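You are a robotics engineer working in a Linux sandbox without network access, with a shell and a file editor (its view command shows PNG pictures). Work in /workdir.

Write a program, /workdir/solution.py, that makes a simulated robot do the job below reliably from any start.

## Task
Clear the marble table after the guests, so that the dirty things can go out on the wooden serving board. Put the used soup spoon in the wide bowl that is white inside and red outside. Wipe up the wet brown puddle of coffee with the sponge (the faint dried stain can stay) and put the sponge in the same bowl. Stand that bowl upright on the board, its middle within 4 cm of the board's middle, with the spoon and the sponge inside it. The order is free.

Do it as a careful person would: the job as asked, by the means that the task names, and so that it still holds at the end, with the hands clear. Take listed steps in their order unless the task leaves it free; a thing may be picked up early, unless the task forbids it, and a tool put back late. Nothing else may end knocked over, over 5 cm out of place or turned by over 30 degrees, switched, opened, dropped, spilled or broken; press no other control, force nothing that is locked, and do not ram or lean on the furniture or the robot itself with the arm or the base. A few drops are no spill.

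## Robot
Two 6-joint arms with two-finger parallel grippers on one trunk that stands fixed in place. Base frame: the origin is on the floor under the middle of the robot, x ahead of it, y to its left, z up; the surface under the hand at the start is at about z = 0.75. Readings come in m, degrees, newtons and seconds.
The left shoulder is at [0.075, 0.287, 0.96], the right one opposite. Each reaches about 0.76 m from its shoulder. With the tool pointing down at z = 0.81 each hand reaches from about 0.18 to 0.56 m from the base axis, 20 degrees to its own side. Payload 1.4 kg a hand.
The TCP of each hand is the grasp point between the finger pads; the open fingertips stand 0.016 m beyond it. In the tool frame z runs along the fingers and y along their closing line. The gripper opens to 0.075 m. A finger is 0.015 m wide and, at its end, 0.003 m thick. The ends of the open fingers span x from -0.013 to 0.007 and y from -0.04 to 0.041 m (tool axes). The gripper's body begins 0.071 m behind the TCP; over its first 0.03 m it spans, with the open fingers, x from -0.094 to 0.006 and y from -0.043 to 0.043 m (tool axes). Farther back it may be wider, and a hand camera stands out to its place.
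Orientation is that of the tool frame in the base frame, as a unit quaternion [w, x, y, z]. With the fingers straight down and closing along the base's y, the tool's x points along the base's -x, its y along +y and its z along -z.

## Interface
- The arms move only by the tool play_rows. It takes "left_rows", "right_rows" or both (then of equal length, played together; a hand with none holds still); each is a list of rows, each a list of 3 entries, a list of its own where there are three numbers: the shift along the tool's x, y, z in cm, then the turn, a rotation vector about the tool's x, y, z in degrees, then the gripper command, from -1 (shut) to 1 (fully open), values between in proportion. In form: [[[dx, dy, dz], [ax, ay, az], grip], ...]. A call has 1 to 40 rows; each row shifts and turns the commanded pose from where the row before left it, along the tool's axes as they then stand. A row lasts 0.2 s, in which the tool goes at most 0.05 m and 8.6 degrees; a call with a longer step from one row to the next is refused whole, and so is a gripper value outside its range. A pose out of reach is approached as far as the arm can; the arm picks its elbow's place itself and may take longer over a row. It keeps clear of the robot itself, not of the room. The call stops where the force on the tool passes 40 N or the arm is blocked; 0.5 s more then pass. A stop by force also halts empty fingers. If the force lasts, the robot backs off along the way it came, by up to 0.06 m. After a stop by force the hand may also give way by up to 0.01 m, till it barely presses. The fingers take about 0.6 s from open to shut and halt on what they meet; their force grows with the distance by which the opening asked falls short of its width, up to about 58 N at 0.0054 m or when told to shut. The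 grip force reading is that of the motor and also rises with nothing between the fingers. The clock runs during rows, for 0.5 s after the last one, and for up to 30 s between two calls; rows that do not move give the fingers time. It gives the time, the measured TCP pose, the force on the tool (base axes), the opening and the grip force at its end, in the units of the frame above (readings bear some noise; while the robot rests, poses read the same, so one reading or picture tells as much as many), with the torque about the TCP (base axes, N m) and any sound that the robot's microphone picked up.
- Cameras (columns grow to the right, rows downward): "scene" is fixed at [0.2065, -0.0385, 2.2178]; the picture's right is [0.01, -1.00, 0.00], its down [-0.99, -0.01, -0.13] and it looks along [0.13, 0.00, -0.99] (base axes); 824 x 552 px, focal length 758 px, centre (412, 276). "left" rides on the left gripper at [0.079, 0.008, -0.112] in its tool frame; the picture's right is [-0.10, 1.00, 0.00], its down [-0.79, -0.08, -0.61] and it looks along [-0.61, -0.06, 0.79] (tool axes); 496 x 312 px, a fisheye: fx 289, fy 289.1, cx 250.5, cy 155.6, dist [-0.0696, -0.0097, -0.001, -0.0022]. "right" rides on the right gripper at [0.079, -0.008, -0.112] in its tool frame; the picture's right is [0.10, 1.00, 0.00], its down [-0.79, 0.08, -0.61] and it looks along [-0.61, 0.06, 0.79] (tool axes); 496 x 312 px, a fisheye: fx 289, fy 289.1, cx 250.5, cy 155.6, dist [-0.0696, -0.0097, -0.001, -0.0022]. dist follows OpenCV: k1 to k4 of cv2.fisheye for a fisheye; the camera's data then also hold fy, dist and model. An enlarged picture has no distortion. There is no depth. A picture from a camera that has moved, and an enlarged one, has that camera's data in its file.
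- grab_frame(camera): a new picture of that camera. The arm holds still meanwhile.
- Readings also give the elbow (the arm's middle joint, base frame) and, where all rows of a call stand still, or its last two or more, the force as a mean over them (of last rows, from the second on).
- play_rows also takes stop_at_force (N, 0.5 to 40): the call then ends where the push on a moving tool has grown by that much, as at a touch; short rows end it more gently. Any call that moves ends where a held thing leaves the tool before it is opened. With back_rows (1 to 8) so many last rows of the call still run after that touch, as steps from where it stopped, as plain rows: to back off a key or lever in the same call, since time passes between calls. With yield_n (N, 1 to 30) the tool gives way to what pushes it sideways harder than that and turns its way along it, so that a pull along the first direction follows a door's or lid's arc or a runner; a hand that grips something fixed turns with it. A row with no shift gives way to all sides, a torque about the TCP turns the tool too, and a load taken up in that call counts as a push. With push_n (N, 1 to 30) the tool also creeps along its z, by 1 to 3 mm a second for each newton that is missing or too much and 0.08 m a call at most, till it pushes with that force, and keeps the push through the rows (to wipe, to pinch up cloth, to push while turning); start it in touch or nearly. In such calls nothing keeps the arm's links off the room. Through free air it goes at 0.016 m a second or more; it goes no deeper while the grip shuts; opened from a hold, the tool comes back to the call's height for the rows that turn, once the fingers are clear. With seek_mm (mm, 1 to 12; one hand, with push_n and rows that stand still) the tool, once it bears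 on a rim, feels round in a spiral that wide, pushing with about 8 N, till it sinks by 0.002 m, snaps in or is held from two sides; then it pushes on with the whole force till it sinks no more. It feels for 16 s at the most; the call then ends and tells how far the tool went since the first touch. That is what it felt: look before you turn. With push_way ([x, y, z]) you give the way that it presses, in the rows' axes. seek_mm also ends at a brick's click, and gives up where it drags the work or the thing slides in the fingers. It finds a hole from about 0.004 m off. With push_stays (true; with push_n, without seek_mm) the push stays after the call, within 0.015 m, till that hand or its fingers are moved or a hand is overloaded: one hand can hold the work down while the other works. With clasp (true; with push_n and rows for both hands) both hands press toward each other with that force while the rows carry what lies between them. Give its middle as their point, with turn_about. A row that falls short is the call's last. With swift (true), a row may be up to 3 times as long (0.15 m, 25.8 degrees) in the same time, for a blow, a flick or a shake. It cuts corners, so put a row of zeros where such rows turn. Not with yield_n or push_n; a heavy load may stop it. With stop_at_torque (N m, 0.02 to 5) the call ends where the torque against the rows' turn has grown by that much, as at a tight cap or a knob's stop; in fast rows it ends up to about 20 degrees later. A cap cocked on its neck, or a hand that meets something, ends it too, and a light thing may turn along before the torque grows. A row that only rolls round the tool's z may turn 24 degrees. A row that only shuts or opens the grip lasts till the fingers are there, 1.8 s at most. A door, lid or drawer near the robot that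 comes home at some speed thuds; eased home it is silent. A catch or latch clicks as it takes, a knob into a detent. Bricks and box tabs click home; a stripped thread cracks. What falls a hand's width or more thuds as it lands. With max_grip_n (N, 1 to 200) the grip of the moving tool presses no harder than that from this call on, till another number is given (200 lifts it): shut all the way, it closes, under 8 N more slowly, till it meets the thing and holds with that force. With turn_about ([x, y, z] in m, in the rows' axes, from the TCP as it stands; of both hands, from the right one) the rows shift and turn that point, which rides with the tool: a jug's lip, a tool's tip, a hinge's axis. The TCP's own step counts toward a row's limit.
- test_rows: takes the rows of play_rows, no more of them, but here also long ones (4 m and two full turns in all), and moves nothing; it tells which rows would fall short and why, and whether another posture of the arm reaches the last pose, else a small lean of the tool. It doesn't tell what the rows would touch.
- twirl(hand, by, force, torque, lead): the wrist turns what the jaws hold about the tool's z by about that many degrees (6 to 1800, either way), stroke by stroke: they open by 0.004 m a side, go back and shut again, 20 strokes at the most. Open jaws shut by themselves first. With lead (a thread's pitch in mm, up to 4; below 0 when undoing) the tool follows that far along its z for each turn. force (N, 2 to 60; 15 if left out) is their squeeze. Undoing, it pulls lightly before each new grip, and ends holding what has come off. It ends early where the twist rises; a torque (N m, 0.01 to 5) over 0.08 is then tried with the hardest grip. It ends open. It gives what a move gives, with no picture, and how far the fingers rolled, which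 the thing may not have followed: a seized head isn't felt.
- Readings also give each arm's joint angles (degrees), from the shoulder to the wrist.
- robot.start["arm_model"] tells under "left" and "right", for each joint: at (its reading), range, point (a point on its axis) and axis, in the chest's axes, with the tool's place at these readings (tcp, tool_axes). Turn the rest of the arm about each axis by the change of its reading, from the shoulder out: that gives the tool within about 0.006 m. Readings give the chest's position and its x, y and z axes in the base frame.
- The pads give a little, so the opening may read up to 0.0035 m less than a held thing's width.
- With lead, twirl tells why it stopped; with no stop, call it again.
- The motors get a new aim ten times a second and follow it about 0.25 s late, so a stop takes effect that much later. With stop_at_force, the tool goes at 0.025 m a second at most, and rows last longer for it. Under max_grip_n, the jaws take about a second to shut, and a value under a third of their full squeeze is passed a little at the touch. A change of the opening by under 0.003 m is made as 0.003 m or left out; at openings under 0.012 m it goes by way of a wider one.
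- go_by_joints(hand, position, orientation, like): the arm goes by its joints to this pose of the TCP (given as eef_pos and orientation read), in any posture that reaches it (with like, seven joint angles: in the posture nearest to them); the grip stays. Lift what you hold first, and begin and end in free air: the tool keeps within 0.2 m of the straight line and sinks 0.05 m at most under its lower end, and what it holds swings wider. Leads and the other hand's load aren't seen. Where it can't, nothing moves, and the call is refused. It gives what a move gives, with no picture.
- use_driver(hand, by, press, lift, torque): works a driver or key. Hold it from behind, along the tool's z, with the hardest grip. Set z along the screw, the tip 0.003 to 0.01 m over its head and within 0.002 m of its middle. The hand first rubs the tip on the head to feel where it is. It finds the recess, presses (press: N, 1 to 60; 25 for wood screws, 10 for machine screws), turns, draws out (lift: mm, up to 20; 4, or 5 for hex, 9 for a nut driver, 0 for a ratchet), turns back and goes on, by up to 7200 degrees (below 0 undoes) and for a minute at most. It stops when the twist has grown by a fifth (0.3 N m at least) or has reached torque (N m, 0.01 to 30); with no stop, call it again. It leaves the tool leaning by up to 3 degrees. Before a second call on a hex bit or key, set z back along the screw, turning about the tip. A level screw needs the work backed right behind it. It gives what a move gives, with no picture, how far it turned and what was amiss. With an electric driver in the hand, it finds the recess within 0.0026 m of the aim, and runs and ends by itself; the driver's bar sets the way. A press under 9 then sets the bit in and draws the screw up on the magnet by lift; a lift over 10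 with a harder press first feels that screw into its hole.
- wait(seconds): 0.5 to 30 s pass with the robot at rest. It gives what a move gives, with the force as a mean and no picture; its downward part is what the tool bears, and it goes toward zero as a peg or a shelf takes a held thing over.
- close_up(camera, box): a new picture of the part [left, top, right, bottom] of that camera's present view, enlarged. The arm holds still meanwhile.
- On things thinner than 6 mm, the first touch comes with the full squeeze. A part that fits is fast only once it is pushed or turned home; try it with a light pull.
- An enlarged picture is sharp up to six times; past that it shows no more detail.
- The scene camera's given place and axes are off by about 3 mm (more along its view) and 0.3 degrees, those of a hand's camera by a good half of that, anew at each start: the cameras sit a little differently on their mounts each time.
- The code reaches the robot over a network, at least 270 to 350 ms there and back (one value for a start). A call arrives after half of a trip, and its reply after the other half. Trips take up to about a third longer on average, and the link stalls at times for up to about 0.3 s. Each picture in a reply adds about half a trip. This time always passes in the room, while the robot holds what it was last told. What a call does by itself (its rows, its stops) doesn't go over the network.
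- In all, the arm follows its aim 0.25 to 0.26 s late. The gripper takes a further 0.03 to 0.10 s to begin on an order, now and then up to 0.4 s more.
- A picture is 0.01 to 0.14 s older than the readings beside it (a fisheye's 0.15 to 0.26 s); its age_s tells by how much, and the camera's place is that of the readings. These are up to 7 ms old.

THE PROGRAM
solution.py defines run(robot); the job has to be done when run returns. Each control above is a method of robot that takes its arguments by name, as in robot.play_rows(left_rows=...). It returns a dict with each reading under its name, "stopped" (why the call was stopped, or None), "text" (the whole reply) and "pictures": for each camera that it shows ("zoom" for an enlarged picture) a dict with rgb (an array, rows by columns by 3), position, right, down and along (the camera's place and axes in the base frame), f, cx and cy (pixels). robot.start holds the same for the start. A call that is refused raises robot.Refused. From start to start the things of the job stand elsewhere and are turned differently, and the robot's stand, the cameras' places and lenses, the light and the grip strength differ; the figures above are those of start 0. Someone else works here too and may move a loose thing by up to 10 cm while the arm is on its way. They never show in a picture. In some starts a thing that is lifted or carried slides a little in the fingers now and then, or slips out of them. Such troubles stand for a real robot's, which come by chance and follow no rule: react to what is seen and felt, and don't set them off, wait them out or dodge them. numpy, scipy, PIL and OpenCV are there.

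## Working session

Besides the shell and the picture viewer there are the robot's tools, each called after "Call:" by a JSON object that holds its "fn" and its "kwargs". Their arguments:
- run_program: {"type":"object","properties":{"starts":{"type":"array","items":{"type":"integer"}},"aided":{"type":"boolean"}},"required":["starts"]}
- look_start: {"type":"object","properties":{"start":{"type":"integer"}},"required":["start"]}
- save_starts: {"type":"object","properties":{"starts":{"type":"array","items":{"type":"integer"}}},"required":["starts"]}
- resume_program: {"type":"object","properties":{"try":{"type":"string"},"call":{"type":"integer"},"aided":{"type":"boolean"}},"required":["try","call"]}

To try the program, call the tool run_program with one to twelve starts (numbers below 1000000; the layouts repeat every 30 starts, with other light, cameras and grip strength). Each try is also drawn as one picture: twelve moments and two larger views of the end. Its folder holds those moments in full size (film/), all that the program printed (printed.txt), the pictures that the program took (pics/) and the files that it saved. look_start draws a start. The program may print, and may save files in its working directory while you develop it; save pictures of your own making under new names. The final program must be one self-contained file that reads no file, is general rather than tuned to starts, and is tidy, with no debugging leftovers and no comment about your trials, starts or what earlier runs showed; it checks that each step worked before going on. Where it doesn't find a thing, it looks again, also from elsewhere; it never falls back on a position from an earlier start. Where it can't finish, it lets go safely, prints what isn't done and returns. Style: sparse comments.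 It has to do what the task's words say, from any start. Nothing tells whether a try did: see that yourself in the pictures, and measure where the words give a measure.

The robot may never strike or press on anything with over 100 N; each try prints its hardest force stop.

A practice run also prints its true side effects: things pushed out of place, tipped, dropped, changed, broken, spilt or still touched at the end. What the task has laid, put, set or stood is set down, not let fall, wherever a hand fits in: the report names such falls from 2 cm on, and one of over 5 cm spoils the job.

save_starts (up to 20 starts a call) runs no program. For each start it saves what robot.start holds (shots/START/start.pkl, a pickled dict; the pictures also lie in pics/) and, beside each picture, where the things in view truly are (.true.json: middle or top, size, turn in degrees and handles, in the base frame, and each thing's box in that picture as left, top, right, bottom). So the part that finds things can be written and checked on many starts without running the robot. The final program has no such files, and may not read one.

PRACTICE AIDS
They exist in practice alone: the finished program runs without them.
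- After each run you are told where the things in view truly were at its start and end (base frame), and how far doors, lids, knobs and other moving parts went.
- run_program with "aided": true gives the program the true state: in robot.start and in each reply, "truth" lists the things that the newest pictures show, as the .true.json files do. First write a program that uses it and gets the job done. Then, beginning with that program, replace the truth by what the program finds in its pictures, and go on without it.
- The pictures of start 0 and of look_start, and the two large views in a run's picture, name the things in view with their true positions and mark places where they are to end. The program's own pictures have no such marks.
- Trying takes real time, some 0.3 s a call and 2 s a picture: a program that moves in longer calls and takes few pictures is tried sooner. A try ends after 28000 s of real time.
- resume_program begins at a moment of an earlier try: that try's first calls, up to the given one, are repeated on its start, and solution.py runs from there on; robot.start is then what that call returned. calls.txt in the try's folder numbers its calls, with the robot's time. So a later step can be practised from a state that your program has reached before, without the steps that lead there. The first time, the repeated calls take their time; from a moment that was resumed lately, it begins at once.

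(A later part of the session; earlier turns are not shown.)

```bash
cd /workdir && cat src/c_arm.py src/d_plan.py
```

```text
# ---------------------------------------------------------------- arms

class Obstacles:
    def __init__(self, things, without=()):
        self.tree = cKDTree(np.vstack([points_of(name, pose) for name, pose in things.items() if name not in without]
                                      + [np.zeros((1, 3))]))

    def gap(self, centres, radii):
        trunk = np.linalg.norm(np.maximum(np.abs(centres) - (0.18, 0.37, 0.89), 0), axis=1)
        table = np.where(radii > 0.012, centres[:, 2] - TABLE, 1.0)
        return (np.min([self.tree.query(centres, distance_upper_bound=0.1)[0], trunk, table], 0) - radii).min()

    def ease(self, hand, pose, balls):
        """1 where the arm takes the pose with room to spare, 0 or less where it cannot."""
        q, margin = posture(hand, pose)
        if margin < 0:
            return margin - 2
        return min(margin / 0.04, self.gap(*arm_balls(hand, q, balls)) / 0.02, 1.0)


class Arm:
    """Moves one arm along goal poses, allowing for the give and the friction of its joints."""

    def __init__(self, robot, hand):
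        self.robot, self.hand = robot, hand
        self.home = Pose((0.2, 0.45 * SIDE[hand], 1.0), rz(0.8 * SIDE[hand]) @ DOWN)
        self.opening, self.held, self.grasp, self.source = OPEN, None, None, None
        self.read(robot.start)
        self.restart()

    def read(self, reply):
        w, x, y, z = reply[self.hand + '_orientation']
        self.pose = Pose(reply[self.hand + '_eef_pos'], Rotation.from_quat([x, y, z, w]).as_matrix())
        self.width = reply[self.hand + '_width']

    def restart(self):
        self.goal = self.sent = self.pose
        self.q, self.sense = posture(self.hand, self.pose)[0], np.zeros(6)
        self.trim, self.load = np.zeros(6), 0.0

    def balls(self):
        balls = holding(self.held, self.grasp, self.width, 0.008) if self.held else hand_balls(self.width)
        return arm_balls(self.hand, posture(self.hand, self.pose)[0], balls)

    def command(self, goal, load):
        q = posture(self.hand, goal)[0]
        self.q, self.sense = q, np.clip(self.sense + (q - self.q) / 0.002, -1, 1)
        if load:
            at = self.grasp.inverse().p if self.held else 0.016 * UP
            heights = [links(self.hand, q + dq)[1].carry(at)[2] for dq in np.vstack([np.eye(6) * 1e-3, np.zeros(6)])]
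            q = q + load * (np.array(heights[:6]) - heights[6]) / 1e-3 / STIFFNESS
        return links(self.hand, q + self.sense * FRICTION + self.trim)[1]

    def follow(self, goals, load=None, **options):
        load = self.load if load is None else load
        rows = []
        for goal, part in zip(goals, np.linspace(self.load, load, len(goals) + 1)[1:]):
            for pose in self.sent.steps_to(self.command(goal, part), 0.048):
                step = self.sent.inverse() @ pose
                rows.append([(100 * step.p).tolist(), Rotation.from_matrix(step.R).as_rotvec(degrees=True).tolist(),
                             2 * self.opening / OPEN - 1])
                self.sent = pose
        self.goal, self.load = goals[-1], load
        for first in range(0, len(rows), 40):
            reply = self.robot.play_rows(**{self.hand + '_rows': rows[first:first + 40]}, **options)
            self.read(reply)
            if reply['stopped']:
                self.restart()
                raise Setback(f"the {self.hand} arm was stopped ({reply['stopped']})")

    def line(self, goal, step=0.015):
        self.follow(self.goal.steps_to(goal, step))

    def bear(self, load):
        """Takes up a weight (N) without moving; below zero, presses down."""
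        self.follow([self.goal] * 5, load)

    def take_up_lag(self):
        """Adds the joints' present lag to the commands that follow; only for free air."""
        lag = posture(self.hand, self.goal)[0] - posture(self.hand, self.pose)[0]
        self.trim = np.clip(self.trim + lag, -0.12, 0.12)

    def touch_down(self, goal, above, below):
        """Feels downward for what should lie at the goal; gives the pose of first touch."""
        for height in np.arange(above, -below, -0.006):
            self.line(goal + height * UP, 0.006)
            if self.pose.p[2] - self.goal.p[2] > 0.0055 + 0.15 * max(height, 0):
                break
        return self.goal + (self.pose.p[2] - self.goal.p[2]) * UP

    def jaws(self, opening, **options):
        self.opening = opening
        self.follow([self.goal], **options)

    def travel(self, goal, things, step=0.04):
        """Goes by the joints, raising the shoulder on the way as far as the things demand."""
        obstacles = Obstacles(things, [self.held])
        balls = holding(self.held, self.grasp, self.width) if self.held else hand_balls(max(self.width, self.opening))
        qa, qb = posture(self.hand, self.goal)[0], posture(self.hand, goal)[0]
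        t = np.linspace(0, 1, 25)[:, None]
        best = -np.inf
        for rise in np.arange(0, 0.75, 0.07):
            way = qa + (qb - qa) * (t * t * (3 - 2 * t)) - rise * np.sin(np.pi * t) * np.eye(6)[1]
            gaps = np.array([obstacles.gap(*arm_balls(self.hand, q, balls)) for q in way])
            spare = (gaps - np.minimum(0.03, np.minimum(gaps[0] + 0.1 * t, gaps[-1] + 0.1 * (1 - t))[:, 0])).min()
            if spare > best:
                best, path = spare, way
            if spare > -0.003:
                break
        if best < -0.025:
            raise Setback(f'no free way for the {self.hand} arm')
        poses = [links(self.hand, q)[1] for q in path]
        lengths = np.maximum(np.linalg.norm(np.diff([pose.p for pose in poses], axis=0), axis=1),
                             np.abs(np.diff(path, axis=0)).max(1) / 3)
        along = np.r_[0, np.cumsum(lengths)]
        marks = np.linspace(0, along[-1], int(along[-1] / step) + 2)[1:]
        self.trim = np.zeros(6)
        self.follow([links(self.hand, q)[1] for q in np.transpose([np.interp(marks, along, q) for q in path.T])])

    def park(self, things):
        if np.linalg.norm(self.pose.p - self.home.p) > 0.03:
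            self.travel(self.home, things)
            if np.linalg.norm(self.pose.p - self.sent.p) > 0.015:
                self.restart()


# ---------------------------------------------------------------- planning

SPOON_JAWS, BOWL_JAWS = 0.05, (0.046, 0.036)
SPONGE_PITCHES = (-15, 0, 15, 30)
EASY, POSSIBLE = 0.4, 0.05


def best_of(candidates):
    return max(candidates, key=lambda candidate: candidate[0], default=(-9.0,) + (None,) * 3)


def grasps_from_above(tip, pitches):
    """Tool poses in a thing's frame that close across its length, the fingertips at a point; with their slant."""
    for flip, pitch in product((0, np.pi), np.radians(pitches)):
        yield Pose(tip, rz(flip) @ ry(-pitch) @ DOWN).back(0.016), abs(pitch)


def pinch(azimuth, sign, depth):
    out, wall = heading(azimuth), np.radians(35)
    z, x = -out * np.sin(wall) - UP * np.cos(wall), sign * np.cross(UP, out)
    return Pose(RIM_HEIGHT * UP + 0.096 * out + depth * z + 0.008 * x, np.column_stack([x, np.cross(z, x), z]))


def plan_bowl(things, inside, place):
    """Hand, grasp in the bowl's frame, and the bowl's pose at its new place."""
    bowl, balls = things['bowl'], hand_balls(BOWL_JAWS['sponge' in inside])
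    before, after = Obstacles(things, ['bowl']), Obstacles(things, ['bowl', *inside])
    plans = []
    for hand, azimuth, sign, depth in product(SIDE, around(24), (1, -1), (0.036, 0.028)):
        grasp = pinch(azimuth, sign, depth)
        ease = min(before.ease(hand, (bowl @ grasp).back(d), balls) for d in (0.01, 0.045, 0.08))
        for turn in np.radians(np.arange(-60, 61, 15)) if ease > 0 else ():
            there = standing(*place, bowl.yaw + turn)
            ways = [there @ grasp + 0.008 * UP, there @ grasp + 0.05 * UP, bowl @ grasp + 0.06 * UP]
            twist = abs(posture(hand, ways[0])[0][5] - posture(hand, ways[2])[0][5])
            slant = sum(abs(posture(hand, pose)[0][4]) for pose in ways[1:])
            reach = apart(foot(hand), bowl.p) + apart(foot(hand), place)
            strain = 0.1 * (slant + twist) + 0.2 * (reach - 1) + 30 * (0.036 - depth)
            plans.append((min(ease, *(after.ease(hand, pose, balls) for pose in ways)) - strain, hand, grasp, there))
    return best_of(plans)


def spoon_in_bowl(bowl, azimuth, slope=39, roll=0.0):
    """The spoon with its head on the bowl's floor and its handle toward the rim."""
    R = rz(azimuth + np.pi) @ ry(np.radians(slope)) @ rx(roll)
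    return Pose(bowl.p + 0.023 * UP - R @ (0.066, 0, 0.008), R)


def plan_spoon(things):
    """Hand, grasp in the spoon's frame, and the spoon's pose in the bowl."""
    lying, inside = Obstacles(things, ['spoon']), Obstacles({'bowl': things['bowl']})
    wide, narrow = hand_balls(SPOON_JAWS), hand_balls(0.028)
    plans = []
    for hand, up_handle in product(SIDE, (0.0, 0.02)):
        for grasp, slant in grasps_from_above((-0.02 - up_handle, 0, 0.001), (-20, -10, 0, 10, 20, 30)):
            ease = min(lying.ease(hand, things['spoon'] @ grasp + h * UP, wide) for h in (0, 0.05))
            for azimuth, slope, roll in product(around(16), (43, 49), (0, -0.35, 0.35)) if ease > 0 else ():
                there = spoon_in_bowl(things['bowl'], azimuth, slope, roll)
                if posture(hand, there @ grasp)[1] > 0:
                    ends = min(inside.ease(hand, there @ grasp + h * UP, narrow) for h in (0, 0.08))
                    plans.append((min(ease, ends) - 0.2 * slant - 0.3 * abs(roll) - 5 * up_handle, hand, grasp, there))
    return best_of(plans)


def sponge_grasps(things, sponge, hands=tuple(SIDE)):
    obstacles, balls = Obstacles(things, ['sponge']), hand_balls(OPEN)
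    for hand, (grasp, slant) in product(hands, grasps_from_above((0, 0, 0.009), SPONGE_PITCHES)):
        ease = min(obstacles.ease(hand, sponge @ grasp + h * UP, balls) for h in (0, 0.05))
        yield ease - 0.25 * slant, hand, grasp


def plan_wipe(things, hand, grasp, coffee):
    """The sponge's poses at the corners of a zigzag that covers the coffee."""
    obstacles, balls = Obstacles(things, ['sponge']), holding('sponge', grasp, 0.04)
    plans = []
    for yaw in around(24):
        local = coffee @ rz(yaw)
        low, high = local.min(0), local.max(0)
        middle, spread = (low[0] + high[0]) / 2, max((high[0] - low[0]) / 2 - 0.015, 0.008)
        lanes = np.linspace(middle - spread, middle + spread, int(2 * spread / 0.03) + 2)
        ends = [low[1] - 0.035, high[1] + 0.035]
        corners = [standing(*(rz(yaw) @ (a, b, TABLE)), yaw)
                   for k, a in enumerate(lanes) for b in ends[::-1 if k % 2 else 1]]
        twist = np.abs(posture(hand, corners[0] @ grasp)[0][4:]).sum()
        plans.append((min(obstacles.ease(hand, c @ grasp, balls) for c in corners) - 0.1 * twist, corners))
    return best_of(plans)


def plan_sponge_in_bowl(things, hand, grasp):
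    """The sponge's pose deep in the bowl, beside the spoon's handle."""
    bowl, spoon = things['bowl'], things.get('spoon')
    obstacles, balls = Obstacles(things, ['sponge']), hand_balls(0.066)
    handle = heading(spoon.yaw + np.pi) if spoon and apart(spoon.p, bowl.p) < 0.08 else np.zeros(3)
    outward = heading(np.arctan2(*(bowl.p - foot(hand))[1::-1]))
    plans = []
    for yaw, tilt in product(around(24), (0, 0.2, 0.4)):
        R = Rotation.from_rotvec(tilt * np.cross(outward, UP)).as_matrix() @ rz(yaw)
        there = Pose(bowl.p + 0.045 * UP - 0.012 * handle, R)
        ease = min(obstacles.ease(hand, there @ grasp + h * UP, balls) for h in (0.01, 0.07))
        plans.append((ease - 0.4 * tilt - 0.3 * abs(handle @ heading(yaw)), there))
    return best_of(plans)


def plan_drag(things, is_free):
    """Hand, the pose of its shut fingers on the sponge, and the shift that brings the sponge within reach."""
    sponge = things['sponge']
    hand = min(SIDE, key=lambda hand: apart(foot(hand), sponge.p))
    obstacles, balls = Obstacles(things, ['sponge']), hand_balls(0.0)
    azimuth = np.arctan2(*(sponge.p - foot(hand))[1::-1])
    shifts = [-d * heading(azimuth + a) for d, a in product(np.arange(0.04, 0.27, 0.02), np.linspace(-0.9, 0.9, 7))]
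    shifts = [(best_of(sponge_grasps(things, sponge + shift, [hand]))[0] - 1.5 * np.linalg.norm(shift), shift)
              for shift in shifts if is_free(sponge.p + shift, 'sponge')
              and all(obstacles.tree.query(sponge.p + shift * t)[0] > 0.06 for t in (0.4, 0.7, 1))]
    gain, shift = best_of(shifts)[:2]
    plans = []
    for roll, tilt in product(np.radians([-90, -60, 60, 90]), np.radians([20, 30, 40, 50, 60])) if gain > 0 else ():
        press = Pose(sponge.p + 0.032 * UP, rz(azimuth) @ ry(-tilt) @ rz(roll) @ DOWN).back(0.016)
        ease = min(obstacles.ease(hand, press + move, balls) for move in (0, 0.05 * UP, shift / 2, shift))
        plans.append((ease - 0.2 * tilt, hand, sponge.inverse() @ press, shift))
    return best_of(plans)
```

```bash
cd /workdir && cat src/e_job.py
```

```text
# ---------------------------------------------------------------- looking

SURE = {'bowl': 0.3, 'board': 0.5, 'sponge': 0.55, 'spoon': 0.5}
ROOM = {'bowl': 0.11, 'sponge': 0.07}
CENTRED = 0.024


class Scene:
    """What the cameras tell about the table."""

    def __init__(self, robot):
        self.robot = robot
        self.arms = {hand: Arm(robot, hand) for hand in SIDE}
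        self.things, self.forms, self.inside = {}, {}, set()
        self.overview, self.table = None, None
        self.spill, self.coffee = None, None

    def picture(self, camera):
        cam = self.robot.grab_frame(camera=camera)['pictures'][camera]
        return Picture(cam, [arm.balls() for arm in self.arms.values()])

    def enlarged(self, point, half):
        corners = self.overview.project(point + np.array([[x, y, 0] for x, y in product((-half, half), repeat=2)]))
        box = np.clip([corners.min(0), corners.max(0)], 0, self.table.shape[::-1]).astype(int).ravel().tolist()
        cam = self.robot.close_up(camera='scene', box=box)['pictures']['zoom']
        return Picture(cam, [arm.balls() for arm in self.arms.values()])

    def park(self):
        for arm in self.arms.values():
            arm.park(self.things)

    def survey(self):
        """Looks at everything anew, and from the hands too if something is missing."""
        self.park()
        self.overview = self.picture('scene')
        self.table = self.overview.table()
        self.things, self.inside = {}, set()
        self.look(self.overview)
        for hand, x in product(SIDE, (0.27, 0.45)):
            if len(self.things) < 4 or self.spill is None:
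                arm = self.arms[hand]
                arm.travel(Pose((x, 0.18 * SIDE[hand], 1.03), DOWN), self.things)
                picture = self.picture(hand)
                self.park()
                self.look(picture)
        if self.spill is not None:
            close = self.enlarged(self.spill, 0.1)
            patches = [patch for area, patch in close.coffee(self.spill, 0.12, ~close.covered(self.things, 12))
                       if area > 8e-6]
            self.coffee = np.vstack(patches) if patches else None

    def look(self, picture):
        """Adds those of the missing things that the picture shows."""
        things, table = self.things, picture.table()
        bowl, sure = (None, 0) if 'bowl' in things else picture.bowl([TABLE + 0.009])
        if sure > SURE['bowl']:
            things['bowl'] = bowl
        self.find(picture, 'board', table & ~picture.covered(things, 3))
        if sure > SURE['bowl']:
            self.look_into_bowl()
        for name in ('sponge', 'spoon'):
            if self.find(picture, name, table & ~picture.covered(things, 3, 'board')):
                things[name].p[2] = self.support(things[name].p)
        if self.spill is None:
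            area, patch = best_of(picture.coffee((0.5, 0.0), 0.45, table & ~picture.covered(things, 3)))[:2]
            if area > 3e-4:
                self.spill = patch.mean(0)

    def find(self, picture, name, where, z=TABLE, *square):
        """Looks for a missing thing in each form that it may take."""
        if name in self.things:
            return False
        evidence, found = picture.evidence(name, where), []
        for form in (form for form in SHAPES if form.startswith(name)):
            pose, sure = picture.search(form, z, evidence, *square)
            if sure > SURE[name]:
                found.append((picture.votes(form, pose, evidence).sum(), form, pose))
        if found:
            _, self.forms[name], self.things[name] = best_of(found)
        return bool(found)

    def look_into_bowl(self):
        bowl = self.things['bowl']
        close = self.enlarged(bowl.p + 0.07 * UP, 0.11)
        self.things['bowl'] = bowl = close.bowl([self.support(bowl.p)], bowl.p, 0.02)[0]
        azimuth, contrast = close.handle(bowl)
        if contrast > 0.08:
            self.things['spoon'] = spoon_in_bowl(bowl, azimuth)
            self.inside.add('spoon')
        if self.find(close, 'sponge', close.covered({'bowl': bowl}, 0), bowl.p[2] + 0.045, bowl.p, 0.05):
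            self.inside.add('sponge')

    def sight(self, arm, name, expected, half):
        """Where the hand's own camera sees a thing, which may differ by centimetres from the scene camera."""
        picture = self.picture(arm.hand)
        if name == 'bowl':
            heights = self.things['bowl'].p[2] + np.arange(-0.012, 0.013, 0.004)
            pose, sure = picture.bowl(heights, expected.p, half)
            return Pose(pose.p, expected.R) if sure > 0.15 else None
        yaws = expected.yaw + np.radians(np.arange(-24, 25, 6))
        pose, sure = picture.search(self.forms[name], expected.p[2], picture.evidence(name), expected.p, half, yaws)
        return pose if sure > 0.45 else None

    def board_is_gone(self):
        picture = self.picture('scene')
        votes = picture.votes('board', self.things['board'], picture.evidence('board'))
        return np.mean(votes < 0) > max(0.04, 0.35 * np.mean(votes > 0))

    def bowl_is_gone(self):
        known = self.things['bowl']
        pose, sure = self.picture('scene').bowl([known.p[2]], known.p, 0.12)
        if sure < 0.2 or apart(pose.p, known.p) < 0.025:
            return False
        for name in ('bowl', *self.inside):
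            self.things[name] += pose.p - known.p
        return True

    def support(self, point):
        if 'board' not in self.things:
            return TABLE
        x, y, _ = self.things['board'].inverse().carry(point)
        return BOARD_TOP if abs(x / 0.16) ** 2.8 + abs(y / 0.077) ** 2.8 < 1 else TABLE

    def is_free(self, point, name):
        """Whether the thing has room to stand on the bare table there."""
        others = Obstacles(self.things, [name, *self.inside]).tree.data
        return (np.linalg.norm(others[:, :2] - point[:2], axis=1).min() > ROOM[name]
                and (self.spill is None or apart(point, self.spill) > 1.6 * ROOM[name])
                and self.overview.from_above(self.table, TABLE, point, 0.075, 0.015)[0].min() > 0.5)

    def lies_out(self, name):
        return name in self.things and name not in self.inside

    def is_centred(self):
        things = self.things
        return 'bowl' in things and 'board' in things and apart(things['bowl'].p, things['board'].p) < CENTRED

    def undone(self):
        done = {'put the spoon in the bowl': 'spoon' in self.inside,
                'wipe up the puddle': self.spill is not None and self.coffee is None,
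                'put the sponge in the bowl': 'sponge' in self.inside,
                'stand the bowl on the middle of the board': self.is_centred()}
        return [step for step in done if not done[step]]


# ---------------------------------------------------------------- the job

BOWL_WEIGHT = 5.0


class Job(Scene):
    def __init__(self, robot):
        super().__init__(robot)
        self.doubted = set()

    def approach(self, arm, name, grasp, opening, way, far, near, slack):
        """Comes up to a thing, aiming anew by the hand's camera until the jaws are in line; gives the tool's goal."""
        pose = self.things[name]
        arm.opening = opening
        arm.travel(pose @ grasp + (far + 0.03) * way, self.things)
        for distance in (far, near, near, near, near):
            arm.line(pose @ grasp + distance * way)
            arm.take_up_lag()
            seen = self.sight(arm, name, pose, 0.055 if distance == far else 0.02)
            if seen is None or (apart(seen.p, pose.p) > 0.035 and name not in self.doubted):
                self.doubted.add(name)
                raise Setback(f'the {name} is not where it was')
            pose = seen if posture(arm.hand, seen @ grasp)[1] > 0.004 else Pose(seen.p, pose.R)
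            aim = pose @ grasp + distance * way
            if distance == near and abs((aim.p - arm.pose.p) @ aim.R[:, 1]) < slack:
                break
        return pose @ grasp

    def close_on(self, arm, name, grasp, force, widths):
        """Gives the hand's offset from where the scene camera would have put it."""
        arm.jaws(0.0, max_grip_n=force)
        if not widths[0] < arm.width < widths[1]:
            raise Setback(f'the fingers missed the {name}')
        arm.held, arm.grasp, arm.source = name, grasp, arm.goal
        return arm.goal.p - (self.things[name] @ grasp).p

    def let_go(self, arm, opening, there):
        self.things[arm.held] = there
        arm.held = None
        arm.jaws(opening, max_grip_n=200)

    def set_down(self, arm, there, offset, opening, above=0.012):
        goal = there @ arm.grasp + offset
        arm.line(goal + (above + 0.012) * UP, 0.012)
        arm.take_up_lag()
        arm.line(arm.touch_down(goal, above, 0.026))
        self.let_go(arm, opening, there)
        arm.line(arm.goal + 0.09 * UP, 0.012)

    def ease_of_filling(self, bowl):
        things = {name: pose for name, pose in self.things.items() if name not in self.inside} | {'bowl': bowl}
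        eases = [0.0 if self.coffee is not None and apart(bowl.p, self.spill) < 0.17 else 1.0]
        if self.lies_out('spoon'):
            eases.append(plan_spoon(things)[0])
        if self.lies_out('sponge'):
            eases.append(max(plan_sponge_in_bowl(things, hand, grasp)[0] for hand in SIDE
                             for grasp, _ in grasps_from_above((0, 0, 0.009), SPONGE_PITCHES)))
            if apart(things['sponge'].p, bowl.p) < 0.16:
                eases.append(best_of(sponge_grasps(things, things['sponge']))[0])
        return min(eases)

    def place_for_bowl(self):
        """The board's middle, unless the bowl has yet to be filled and cannot be there."""
        bowl = self.things['bowl']
        spots = [standing(x, y, TABLE) for x, y in product(np.arange(0.33, 0.6, 0.05), np.arange(-0.3, 0.31, 0.05))]
        spots = [spot for spot in spots if self.is_free(spot.p, 'bowl')]
        places = [bowl] + sorted(spots, key=lambda spot: apart(spot.p, bowl.p))
        if 'board' in self.things and not self.is_centred():
            places.insert(0, standing(*self.things['board'].p[:2], BOARD_TOP))
        return next((place for place in places if self.ease_of_filling(place) > (0.15 if place is bowl else 0.35)),
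                    places[0])

    def place_bowl(self):
        if 'bowl' not in self.things:
            return False
        bowl, place = self.things['bowl'], self.place_for_bowl()
        if place is bowl:
            return False
        ease, hand, grasp, there = plan_bowl(self.things, self.inside, place.p)
        if ease < -0.2:
            return False
        arm, opening = self.arms[hand], BOWL_JAWS['sponge' in self.inside]
        arm.line(self.approach(arm, 'bowl', grasp, opening, -(bowl @ grasp).R[:, 2], 0.085, 0.06, 0.006), 0.012)
        offset = self.close_on(arm, 'bowl', grasp, 200, (0.003, 0.02))
        width = arm.width

        def carry_to(place):
            goal = standing(*place.p[:2], BOARD_TOP + 0.028, place.yaw) + offset
            start = arm.goal @ grasp.inverse()
            start.p[2] = goal.p[2]
            for pose in start.steps_to(goal, 0.05):
                # The wall thickens toward the rim, so a growing width tells how far the bowl has slid down.
                slid = np.clip(12 * (arm.width - width - 0.0004), 0, 0.03)
                arm.line(pose @ grasp + slid * UP, 0.0125)

        arm.bear(BOWL_WEIGHT)
        carry_to(bowl)
        arm.take_up_lag()
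        carry_to(there)
        if there.p[2] > TABLE and self.board_is_gone():
            there = bowl
            carry_to(there)
        arm.trim = np.zeros(6)
        arm.line(there @ grasp + offset + 0.005 * UP, 0.006)
        arm.follow([there @ grasp + offset] * 6, 0.0)
        for name in self.inside:
            self.things[name] = there @ bowl.inverse() @ self.things[name]
        self.let_go(arm, opening, there)
        arm.line(arm.goal.back(0.1))
        return True

    def lower_into_bowl(self, arm, there, opening):
        bowl = self.things['bowl']
        arm.travel(there @ arm.grasp + 0.1 * UP, self.things, 0.025)
        arm.line(there @ arm.grasp + 0.08 * UP)
        arm.take_up_lag()
        if self.bowl_is_gone():
            raise Setback('the bowl is not where it was')
        seen = self.sight(arm, 'bowl', bowl, 0.04) or bowl
        arm.line(there @ arm.grasp + (seen.p - bowl.p) + 0.055 * UP, 0.012)
        arm.take_up_lag()
        seen = self.sight(arm, 'bowl', seen, 0.025) or seen
        self.set_down(arm, there, seen.p - bowl.p, opening, 0.036)

    def put_spoon(self):
        if not self.lies_out('spoon') or 'bowl' not in self.things:
            return False
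        ease, hand, grasp, there = plan_spoon(self.things)
        if ease < POSSIBLE:
            return False
        arm = self.arms[hand]
        goal = self.approach(arm, 'spoon', grasp, SPOON_JAWS, UP, 0.05, 0.028, 0.006)
        arm.line(arm.touch_down(goal, 0.002, 0.02) + -0.001 * UP)
        self.close_on(arm, 'spoon', grasp, 25, (0.0015, 0.016))
        arm.line(arm.goal + 0.035 * UP, 0.01)
        self.lower_into_bowl(arm, there, 0.028)
        return True

    def take_sponge(self, hand, grasp):
        arm = self.arms[hand]
        top = SHAPES[self.forms['sponge']][0][:, 2].max()
        goal = self.approach(arm, 'sponge', grasp, OPEN, UP, top + 0.04, top + 0.005, 0.0025)
        touch = arm.touch_down(goal + -0.009 * UP, 0.002, 0.02)
        if touch.p[2] > goal.p[2] + 0.013:
            raise Setback('a finger came down on the sponge')
        arm.line(touch + 0.009 * UP)
        offset = self.close_on(arm, 'sponge', grasp, 12, (0.006, 0.062))
        arm.line(arm.goal + 0.035 * UP, 0.01)
        return arm, offset

    def lay_sponge_aside(self, arm, offset):
        """Lays the held sponge where both hands, but above all the one nearer to the bowl, can take it."""
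        hands = sorted(SIDE, key=lambda hand: apart(foot(hand), self.things.get('bowl', arm.goal).p))
        obstacles, balls = Obstacles(self.things, ['sponge']), holding('sponge', arm.grasp, OPEN)
        plans = [(-1.0, self.things['sponge'])]
        for point in product(np.arange(0.3, 0.52, 0.04), np.arange(-0.2, 0.34, 0.04), [TABLE]):
            for yaw in around(8) if self.is_free(point, 'sponge') else ():
                there = standing(*point, yaw)
                ease = obstacles.ease(arm.hand, there @ arm.grasp, balls)
                if ease > EASY:
                    near, far = (best_of(sponge_grasps(self.things, there, [hand]))[0] for hand in hands)
                    plans.append((min(ease, near) + 0.2 * max(far, 0) - 0.3 * apart(point, arm.goal.p), there))
        there = best_of(plans)[1]
        arm.travel(there @ arm.grasp + offset + 0.04 * UP, self.things, 0.025)
        self.set_down(arm, there, offset, OPEN)

    def use_sponge(self, planner, *given):
        """Takes the sponge for a plan, or else first brings it within reach; gives None if that was all."""
        grasps = [each for each in sponge_grasps(self.things, self.things['sponge']) if each[0] > POSSIBLE]
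        if best_of(grasps)[0] < EASY and self.draw_sponge_near():
            return None
        if not grasps:
            raise Setback('the sponge is out of reach')
        ease, hand, grasp, plan = best_of((min(ease, plan[0]), hand, grasp, plan[1]) for ease, hand, grasp in grasps
                                          for plan in [planner(self.things, hand, grasp, *given)])
        if ease < POSSIBLE:
            return self.lay_sponge_aside(*self.take_sponge(*best_of(grasps)[1:]))
        return *self.take_sponge(hand, grasp), plan

    def draw_sponge_near(self):
        ease, hand, press, shift = plan_drag(self.things, self.is_free)
        if ease < POSSIBLE:
            return False
        arm = self.arms[hand]
        taller = (SHAPES[self.forms['sponge']][0][:, 2].max() - 0.032) * UP
        goal = self.approach(arm, 'sponge', press + taller, 0.0, UP, 0.045, 0.025, 0.006)
        arm.line(goal, 0.008)
        arm.bear(-3.5)
        arm.line(goal + shift, 0.01)
        arm.bear(0.0)
        arm.line(arm.goal + 0.05 * UP)
        self.things['sponge'] += shift
        return True

    def wipe(self):
        if self.coffee is None or not self.lies_out('sponge'):
            return False
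        taken = self.use_sponge(plan_wipe, self.coffee)
        if taken:
            arm, offset, corners = taken
            corners = [corner @ arm.grasp + offset for corner in corners]
            arm.travel(corners[0] + 0.04 * UP, self.things, 0.025)
            arm.line(corners[0] + 0.02 * UP)
            arm.take_up_lag()
            rise = arm.touch_down(corners[0], 0.006, 0.02).p - corners[0].p
            arm.follow([corners[0] + rise] * 4, -5.0)
            for corner in corners[1:]:
                arm.line(corner + rise, 0.012)
            arm.bear(0.0)
            arm.line(arm.goal + 0.035 * UP, 0.01)
            self.lay_sponge_aside(arm, offset)
        return True

    def put_sponge(self):
        if not self.lies_out('sponge') or 'bowl' not in self.things:
            return False
        taken = self.use_sponge(plan_sponge_in_bowl)
        if taken:
            self.lower_into_bowl(taken[0], taken[2], 0.068)
        return True

    def recover(self, arm):
        """Puts back what the hand still holds, and draws the hand clear."""
        try:
            if arm.held == 'bowl' and arm.width > 0.003:
                below = arm.goal + (arm.source.p[2] - arm.goal.p[2]) * UP
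                arm.line(arm.touch_down(below, max(arm.goal.p[2] - below.p[2], 0), 0.02))
            elif arm.held and arm.width > 0.0015:
                arm.line(arm.goal + 0.02 * UP)
                arm.travel(arm.source + 0.04 * UP, self.things, 0.025)
                self.set_down(arm, arm.source @ arm.grasp.inverse(), np.zeros(3), OPEN)
        except Setback as setback:
            print(setback)
        arm.held = None
        if arm.pose.p[2] < 0.93:
            if arm.width > 0.0015:
                arm.jaws(min(arm.width + 0.03, OPEN), max_grip_n=200)
            arm.follow(arm.goal.steps_to(arm.goal.back(0.06) + 0.02 * UP, 0.015), 0.0)


def run(robot):
    job = Job(robot)
    tries = dict.fromkeys((job.place_bowl, job.put_spoon, job.wipe, job.put_sponge), 7)
    upset = False
    for _ in range(32):
        step = None
        try:
            for arm in job.arms.values() if upset else ():
                job.recover(arm)
            upset = False
            job.survey()
            for step in tries:
                if tries[step] > 0 and step():
                    break
            else:
                break
        except (Setback, robot.Refused) as setback:
            print(setback)
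            upset = True
        if step:
            tries[step] -= 1
    undone = job.undone()
    print('Not done: ' + '; '.join(undone) if undone else 'All done.')
```

```bash
cd /workdir && cat src/z_spy.py ed.py log.sh last.sh fr.py lib.py common.py; cat runs/016_start12/printed.txt | head -50
```

```text
# ---- development only
import pickle, inspect, time as _time
_run = run
class Spy:
    def __init__(self, robot):
        self._r = robot; self.start = robot.start; self.Refused = robot.Refused; self.n = 0; self.truth = {}; self.frames = []; self.t = 0; self.shown = {}; self.last = robot.start
    def __getattr__(self, name):
        f = getattr(self._r, name)
        def call(**kw):
            r = f(**kw); self.n += 1; self.t = r.get('time', self.t)
            if 'time' in r: self.last = r
            if r.get('pictures'):
                self.truth = {t['name'].split()[-1] + ('_top' if 'top' in t else ''): t for t in r.get('truth', [])}
                who = [s.function for s in inspect.stack()[2:5]]
                self.frames.append(dict(n=self.n, who=who, cam=list(r['pictures'].values())[0], truth=self.truth, last={k: v for k, v in self.last.items() if k not in ('pictures', 'arm_model')},
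                                        things={k: (v.p, v.R) for k, v in JOB.things.items()} if JOB else {}))
                now = {k: f'{k}{_f(v["centre"], 1000)}' + (f't{v["tilt"]}y{v["yaw"]:.0f}' if 'tilt' in v else f'top{v.get("top_z")}') for k, v in self.truth.items() if 'centre' in v}
                new = [v for k, v in now.items() if self.shown.get(k) != v]; self.shown.update(now)
                print(f'#{self.n} pic {list(r["pictures"])[0]} {who[0]}', *new)
            extra = {k: v for k, v in r.items() if 'sound' in k or 'heard' in k or 'short' in k}
            if extra: print('   !', extra)
            return r
        return call
JOB = None
def _wrap(cls, name, after):
    f = getattr(cls, name)
    def g(self, *a, **k):
        try:
            out = f(self, *a, **k)
        except Setback as e:
            after(self, a, k, e); raise
        after(self, a, k, out); return out
    setattr(cls, name, g)
def _f(v, k=1, d=0): return '[' + ' '.join(f'{x * k:.{d}f}' for x in v) + ']'
def _moved(A, a, k, out):
    s = A.robot; who = [(x.function, x.lineno) for x in inspect.stack()[2:6] if x.function != 'g']
    e = Rotation.from_matrix(A.pose.R @ A.goal.R.T).as_rotvec(degrees=True)
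    dq = np.degrees(posture(A.hand, A.pose)[0] - posture(A.hand, A.sent)[0])
    print(f'#{s.n} {s.t:.0f}s {A.hand[0]} {who[0][0]}<{who[1][0]} p{_f(A.pose.p, 1000)} err{_f(A.pose.p - A.goal.p, 1000)} rot{_f(e, 1, 1)} F{_f(s.last[A.hand + "_ft_force"])} w{A.width * 1000:.1f} g{s.last[A.hand + "_grip_force"]:.0f}', out or '')
_wrap(Arm, 'follow', _moved)
def _seen(J, a, k, out):
    print('== survey', {n: (_f(p.p, 1000), round(np.degrees(p.yaw))) for n, p in J.things.items()}, 'in', J.inside or '', 'coffee', None if J.coffee is None else len(J.coffee), J.forms.get('sponge'), '\n  ', *SURES, out or ''); SURES.clear()
SURES = []
_wrap(Scene, 'survey', _seen)
def _found(P, a, k, out):
    who = inspect.stack()[2].function
    if who in ('sight', 'bowl_is_gone'):
        print(f'   found {_f(out[0].p, 1000)} yaw {np.degrees(out[0].yaw):.0f} shift {_f(out[0].p[:2] - np.array(a[-3 if isinstance(a[0], str) and len(a) > 5 else -2])[:2], 1000)} sure {out[1]:.2f}')
    else:
        SURES.append(f"{a[0].replace('sponge on ', '') if isinstance(a[0], str) else 'bowl'}:{out[1]:.2f}")
_wrap(Picture, 'search', _found)
_wrap(Picture, 'bowl', _found)
_wrap(Picture, 'handle', lambda P, a, k, out: SURES.append(f'handle:{out[1]:.2f}'))
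_wrap(Scene, 'board_is_gone', lambda P, a, k, out: print('   board gone', out))
_init = Job.__init__
def _new(self, robot):
    global JOB
    _init(self, robot); JOB = self
Job.__init__ = _new
for _n in ('plan_bowl', 'plan_spoon', 'plan_drag'):
    def _mk(f, n):
        def g(*a):
            t = _time.process_time(); out = f(*a)
            inspect.stack()[1].function == 'ease_of_filling' or print(f'-- {n} ease {out[0]:.2f} {out[1]} {_time.process_time() - t:.1f}s'); return out
        return g
    globals()[_n] = _mk(globals()[_n], _n)
def run(robot):
    s = Spy(robot)
    try:
        _run(s)
    finally:
        print('\n' + '.' * 2500)
        pickle.dump(s.frames, open('frames.pkl', 'wb'))
def sub(name, old, new):
    import glob
    path = glob.glob(f'/workdir/src/{name}_*.py')[0]
    s = open(path).read(); assert s.count(old) == 1, (path, old, s.count(old)); open(path, 'w').write(s.replace(old, new))
def between(name, start, end, new):
    import glob
    path = glob.glob(f'/workdir/src/{name}_*.py')[0]
    s = open(path).read(); i = s.index(start); j = s.index(end, i) if end else len(s); open(path, 'w').write(s[:i] + new + s[j:])
#!/bin/bash
# usage: log.sh start [pattern]  -> condensed log of the newest run
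d=$(/workdir/last.sh $1); echo $d
if [ -n "$2" ]; then grep -v '^\.\.\.' $d/printed.txt | grep -E "$2" | cut -c1-230; else grep -v '^\.\.\.' $d/printed.txt | cut -c1-200; fi
#!/bin/bash
# usage: last.sh start -> folder of the newest run on that start
ls -d /workdir/runs/*_start$1 | tail -1
from lib import *
# usage: fr.py run cols height n...  raw frames
fr=pickle.load(open(sys.argv[1]+'/frames.pkl','rb')); d={str(f['n']):f for f in fr}
sheet([label(d[n]['cam']['rgb'][...,::-1].copy(),n) for n in sys.argv[4:]],int(sys.argv[2]),int(sys.argv[3]))
import pickle, json, glob, time, sys
exec(''.join(open(f'/workdir/src/{f}.py').read() for f in ('a_geometry','b_vision','c_arm','d_plan')))
def F(v,k=1000,d=0): return '['+' '.join(f'{x*k:.{d}f}' for x in v)+']'
def tool_of(last,hand):
    w,x,y,z=last[hand+'_orientation']; return Pose(last[hand+'_eef_pos'],Rotation.from_quat([x,y,z,w]).as_matrix())
def balls_of(last):
    return [arm_balls(h,posture(h,tool_of(last,h))[0],hand_balls(last[h+'_width'])) for h in SIDE]
def overlay(P,name,pose,im=None,col=(0,255,255)):
    if im is None:
        im=P.cam['rgb'][...,::-1].copy()
        cv2.drawContours(im,cv2.findContours(P.seen,cv2.RETR_LIST,cv2.CHAIN_APPROX_NONE)[0],-1,(255,128,0),1)
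    for part in SHAPES[name]:
        cv2.polylines(im,[cv2.convexHull(P.project(pose.carry(part)).round().astype(np.int32))],True,col,1)
    return im
def sheet(ims,cols,H=250,out='/workdir/view/z.png'):
    ims=[cv2.resize(im,(int(im.shape[1]*H/im.shape[0]),H),interpolation=cv2.INTER_AREA) for im in ims]
    rows=[np.hstack(ims[i:i+cols]) for i in range(0,len(ims),cols)]; W=max(r.shape[1] for r in rows)
    cv2.imwrite(out,np.vstack([np.pad(r,((0,0),(0,W-r.shape[1]),(0,0))) for r in rows]))
def label(im,t): cv2.putText(im,str(t),(3,16),0,0.6,(0,255,255),2); return im
def true_pose(T,name):
    v=T[name]
    if name=='sponge':
        k=np.array(v['corners'])[:,:2]; d=max((k[1]-k[0],k[2]-k[1]),key=np.linalg.norm); y=np.arctan2(d[1],d[0]); z=v['centre'][2]-.016
    else: y=np.radians(v['yaw']); z=v['centre'][2]-v['size'][2]/2
    return standing(*v['centre'][:2],z,y)
def cam_of(png):
    c=json.load(open(png[:-4]+'.json')); c={k:(np.array(v) if isinstance(v,list) else v) for k,v in c.items()}
    c['rgb']=cv2.imread(png)[...,::-1].copy(); return c
import pickle, json, numpy as np, cv2
def load(i):
    s=pickle.load(open(f'/workdir/shots/{i}/start.pkl','rb'))
    t={}
    for c in ('left','right','scene'):
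        for th in json.load(open(f'/workdir/shots/{i}/pics/000_{c}.true.json'))['things']:
            n=th['name']+('_top' if 'top' in th else '')
            t[n]=th
    return s,t
def project(p,P):
    d=np.asarray(P,float)-p['position']
    x,y,z=d@p['right'],d@p['down'],d@p['along']
    if p.get('model')=='fisheye':
        r=np.hypot(x,y)+1e-9; th=np.arctan2(r,z); k=p['dist']
        td=th*(1+k[0]*th**2+k[1]*th**4+k[2]*th**6+k[3]*th**8)
        return np.stack([p['cx']+p['f']*td*x/r,p['cy']+p['fy']*td*y/r],-1)
    return np.stack([p['cx']+p['f']*x/z,p['cy']+p['f']*y/z],-1)
def ortho(p,z=0.75,x0=0.0,x1=0.95,y0=-0.6,y1=0.6,res=0.002):
    xs=np.arange(x1,x0,-res); ys=np.arange(y1,y0,-res)
    X,Y=np.meshgrid(xs,ys,indexing='ij')
    uv=project(p,np.stack([X,Y,np.full_like(X,z)],-1)).astype(np.float32)
    return cv2.remap(p['rgb'],uv[...,0],uv[...,1],cv2.INTER_LINEAR)
14 rows None ['stopped', 'text', 'time', 'truth', 'pictures'] time: 7.1 | left_eef_pos: [0.2903, 0.4356, 1.0296] | left_orientation: [0.001, -0.296, 0.955, -0.001] | left_ft_force: [-3.8, -1.4, -3.2] | left_ft_torque: [0.0, -0.04, -0.08] | left_width: 0.075 | left_grip_force: 0.0 | left_joint angles: [-31.2, 9.4, 0.0, 83.0, 87.5, 89.8, 3.3] | left_elbow: [0.114, 0.3329, 1.2199] | left hand out of reach, approached as far as the arm can: row 4 (row 4: joint 4 at its end (1 is at the shoulder); sh
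far [0.29  0.436 1.03 ] sent [0.438 0.18  1.019]
2 rows None ['stopped', 'text', 'time', 'truth', 'pictures'] time: 8.3 | left_eef_pos: [0.2916, 0.4366, 1.0135] | left_orientation: [0.001, -0.296, 0.955, -0.001] | left_ft_force: [3.6, 4.1, 3.2] | left_ft_torque: [-0.01, 0.07, -0.05] | left_width: 0.075 | left_grip_force: 0.0 | left_joint angles: [-31.2, 9.1, 0.0, 87.0, 83.7, 89.8, 3.2] | left_elbow: [0.1129, 0.332, 1.2209] | right_eef_pos: [0.1992, -0.4482, 1.0002] | right_orientation: [0.0, 0.387, 0.922, 0.001] | right_ft_force: [1.4, -0.8, -0.5
down [0.292 0.437 1.014] sent [0.438 0.181 1.004]
2 rows None ['stopped', 'text', 'time', 'truth', 'pictures'] time: 9.6 | left_eef_pos: [0.2911, 0.4363, 0.9943] | left_orientation: [0.006, -0.296, 0.955, -0.001] | left_ft_force: [4.4, 3.8, 2.5] | left_ft_torque: [0.01, 0.06, 0.0] | left_width: 0.075 | left_grip_force: 0.1 | left_joint angles: [-31.2, 8.2, 0.0, 92.4, 78.8, 89.8, 3.2] | left_elbow: [0.109, 0.3301, 1.2211] | right_eef_pos: [0.1992, -0.4482, 1.0002] | right_orientation: [0.0, 0.387, 0.922, 0.001] | right_ft_force: [0.5, -0.7, 0.5] | ri
down after restart [0.291 0.436 0.994] sent [0.291 0.436 0.994]
8 rows None ['stopped', 'text', 'time', 'truth', 'pictures'] time: 12.1 | left_eef_pos: [0.4196, 0.1789, 0.9629] | left_orientation: [0.004, 0.002, 1.0, 0.003] | left_ft_force: [-8.7, 2.7, -3.2] | left_ft_torque: [-0.05, -0.02, 0.02] | left_width: 0.075 | left_grip_force: 0.1 | left_joint angles: [16.9, 34.2, 0.0, 63.8, 81.5, 90.4, 16.7] | left_elbow: [0.2211, 0.251, 1.1781] | right_eef_pos: [0.1992, -0.4482, 1.0002] | right_orientation: [0.0, 0.387, 0.922, 0.001] | right_ft_force: [1.3, -0.7, -0.3
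ok [0.42  0.179 0.963] sent [0.42  0.18  0.958]
3 rows None ['stopped', 'text', 'time', 'truth', 'pictures'] time: 13.6 | left_eef_pos: [0.4195, 0.179, 0.9861] | left_orientation: [0.004, 0.001, 1.0, 0.002] | left_ft_force: [-4.3, 1.0, -1.8] | left_ft_torque: [-0.01, -0.05, -0.05] | left_width: 0.075 | left_grip_force: 0.1 | left_joint angles: [16.8, 35.2, 0.0, 56.9, 87.5, 90.3, 16.7] | left_elbow: [0.2248, 0.2501, 1.1761] | left hand out of reach, approached as far as the arm can: row 3 (row 3: joint 4 at its end (1 is at the shoulder); sho
up 4 [0.42  0.179 0.986] sent [0.42  0.18  0.998]
3 rows None ['stopped', 'text', 'time', 'truth', 'pictures'] time: 15.1 | left_eef_pos: [0.4198, 0.1781, 0.9486] | left_orientation: [0.009, 0.001, 1.0, 0.001] | left_ft_force: [8.5, -2.8, 2.7] | left_ft_torque: [-0.03, 0.1, -0.01] | left_width: 0.075 | left_grip_force: 0.1 | left_joint angles: [17.0, 33.5, 0.0, 68.2, 77.3, 90.4, 16.8] | left_elbow: [0.2181, 0.2518, 1.18] | right_eef_pos: [0.1991, -0.4481, 1.0001] | right_orientation: [0.0, 0.387, 0.922, 0.001] | right_ft_force: [-0.1, -0.6, 0.1] | r
back [0.42  0.178 0.949] sent [0.42  0.18  0.962]
11 rows None ['stopped', 'text', 'time', 'truth', 'pictures'] time: 16.8 | left_eef_pos: [0.4709, 0.1805, 0.9517] | left_orientation: [0.016, -0.002, 1.0, 0.001] | left_ft_force: [-7.2, 0.3, -2.0] | left_ft_torque: [-0.02, -0.03, 0.05] | left_width: 0.075 | left_grip_force: 0.0 | left_joint angles: [14.9, 48.5, 0.0, 41.9, 87.9, 90.5, 15.1] | left_elbow: [0.27, 0.2438, 1.1351] | left hand out of reach, approached as far as the arm can: row 4 (row 4: joint 4 at its end (1 is at the shoulder); shor
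out 16 [0.471 0.18  0.952] sent [0.502 0.2   0.921]
11 rows None ['stopped', 'text', 'time', 'truth', 'pictures'] time: 18.1 | left_eef_pos: [0.4645, 0.1791, 0.9503] | left_orientation: [0.008, -0.002, 1.0, 0.002] | left_ft_force: [-2.1, 0.9, -3.2] | left_ft_torque: [-0.02, -0.09, -0.03] | left_width: 0.075 | left_grip_force: 0.0 | left_joint angles: [15.2, 47.5, 0.0, 44.1, 87.6, 90.5, 15.4] | left_elbow: [0.267, 0.2439, 1.138] | left hand out of reach, approached as far as the arm can: row 2 (row 2: joint 4 at its end (1 is at the shoulder); sho
back [0.464 0.179 0.95 ] sent [0.42  0.18  0.962]
```

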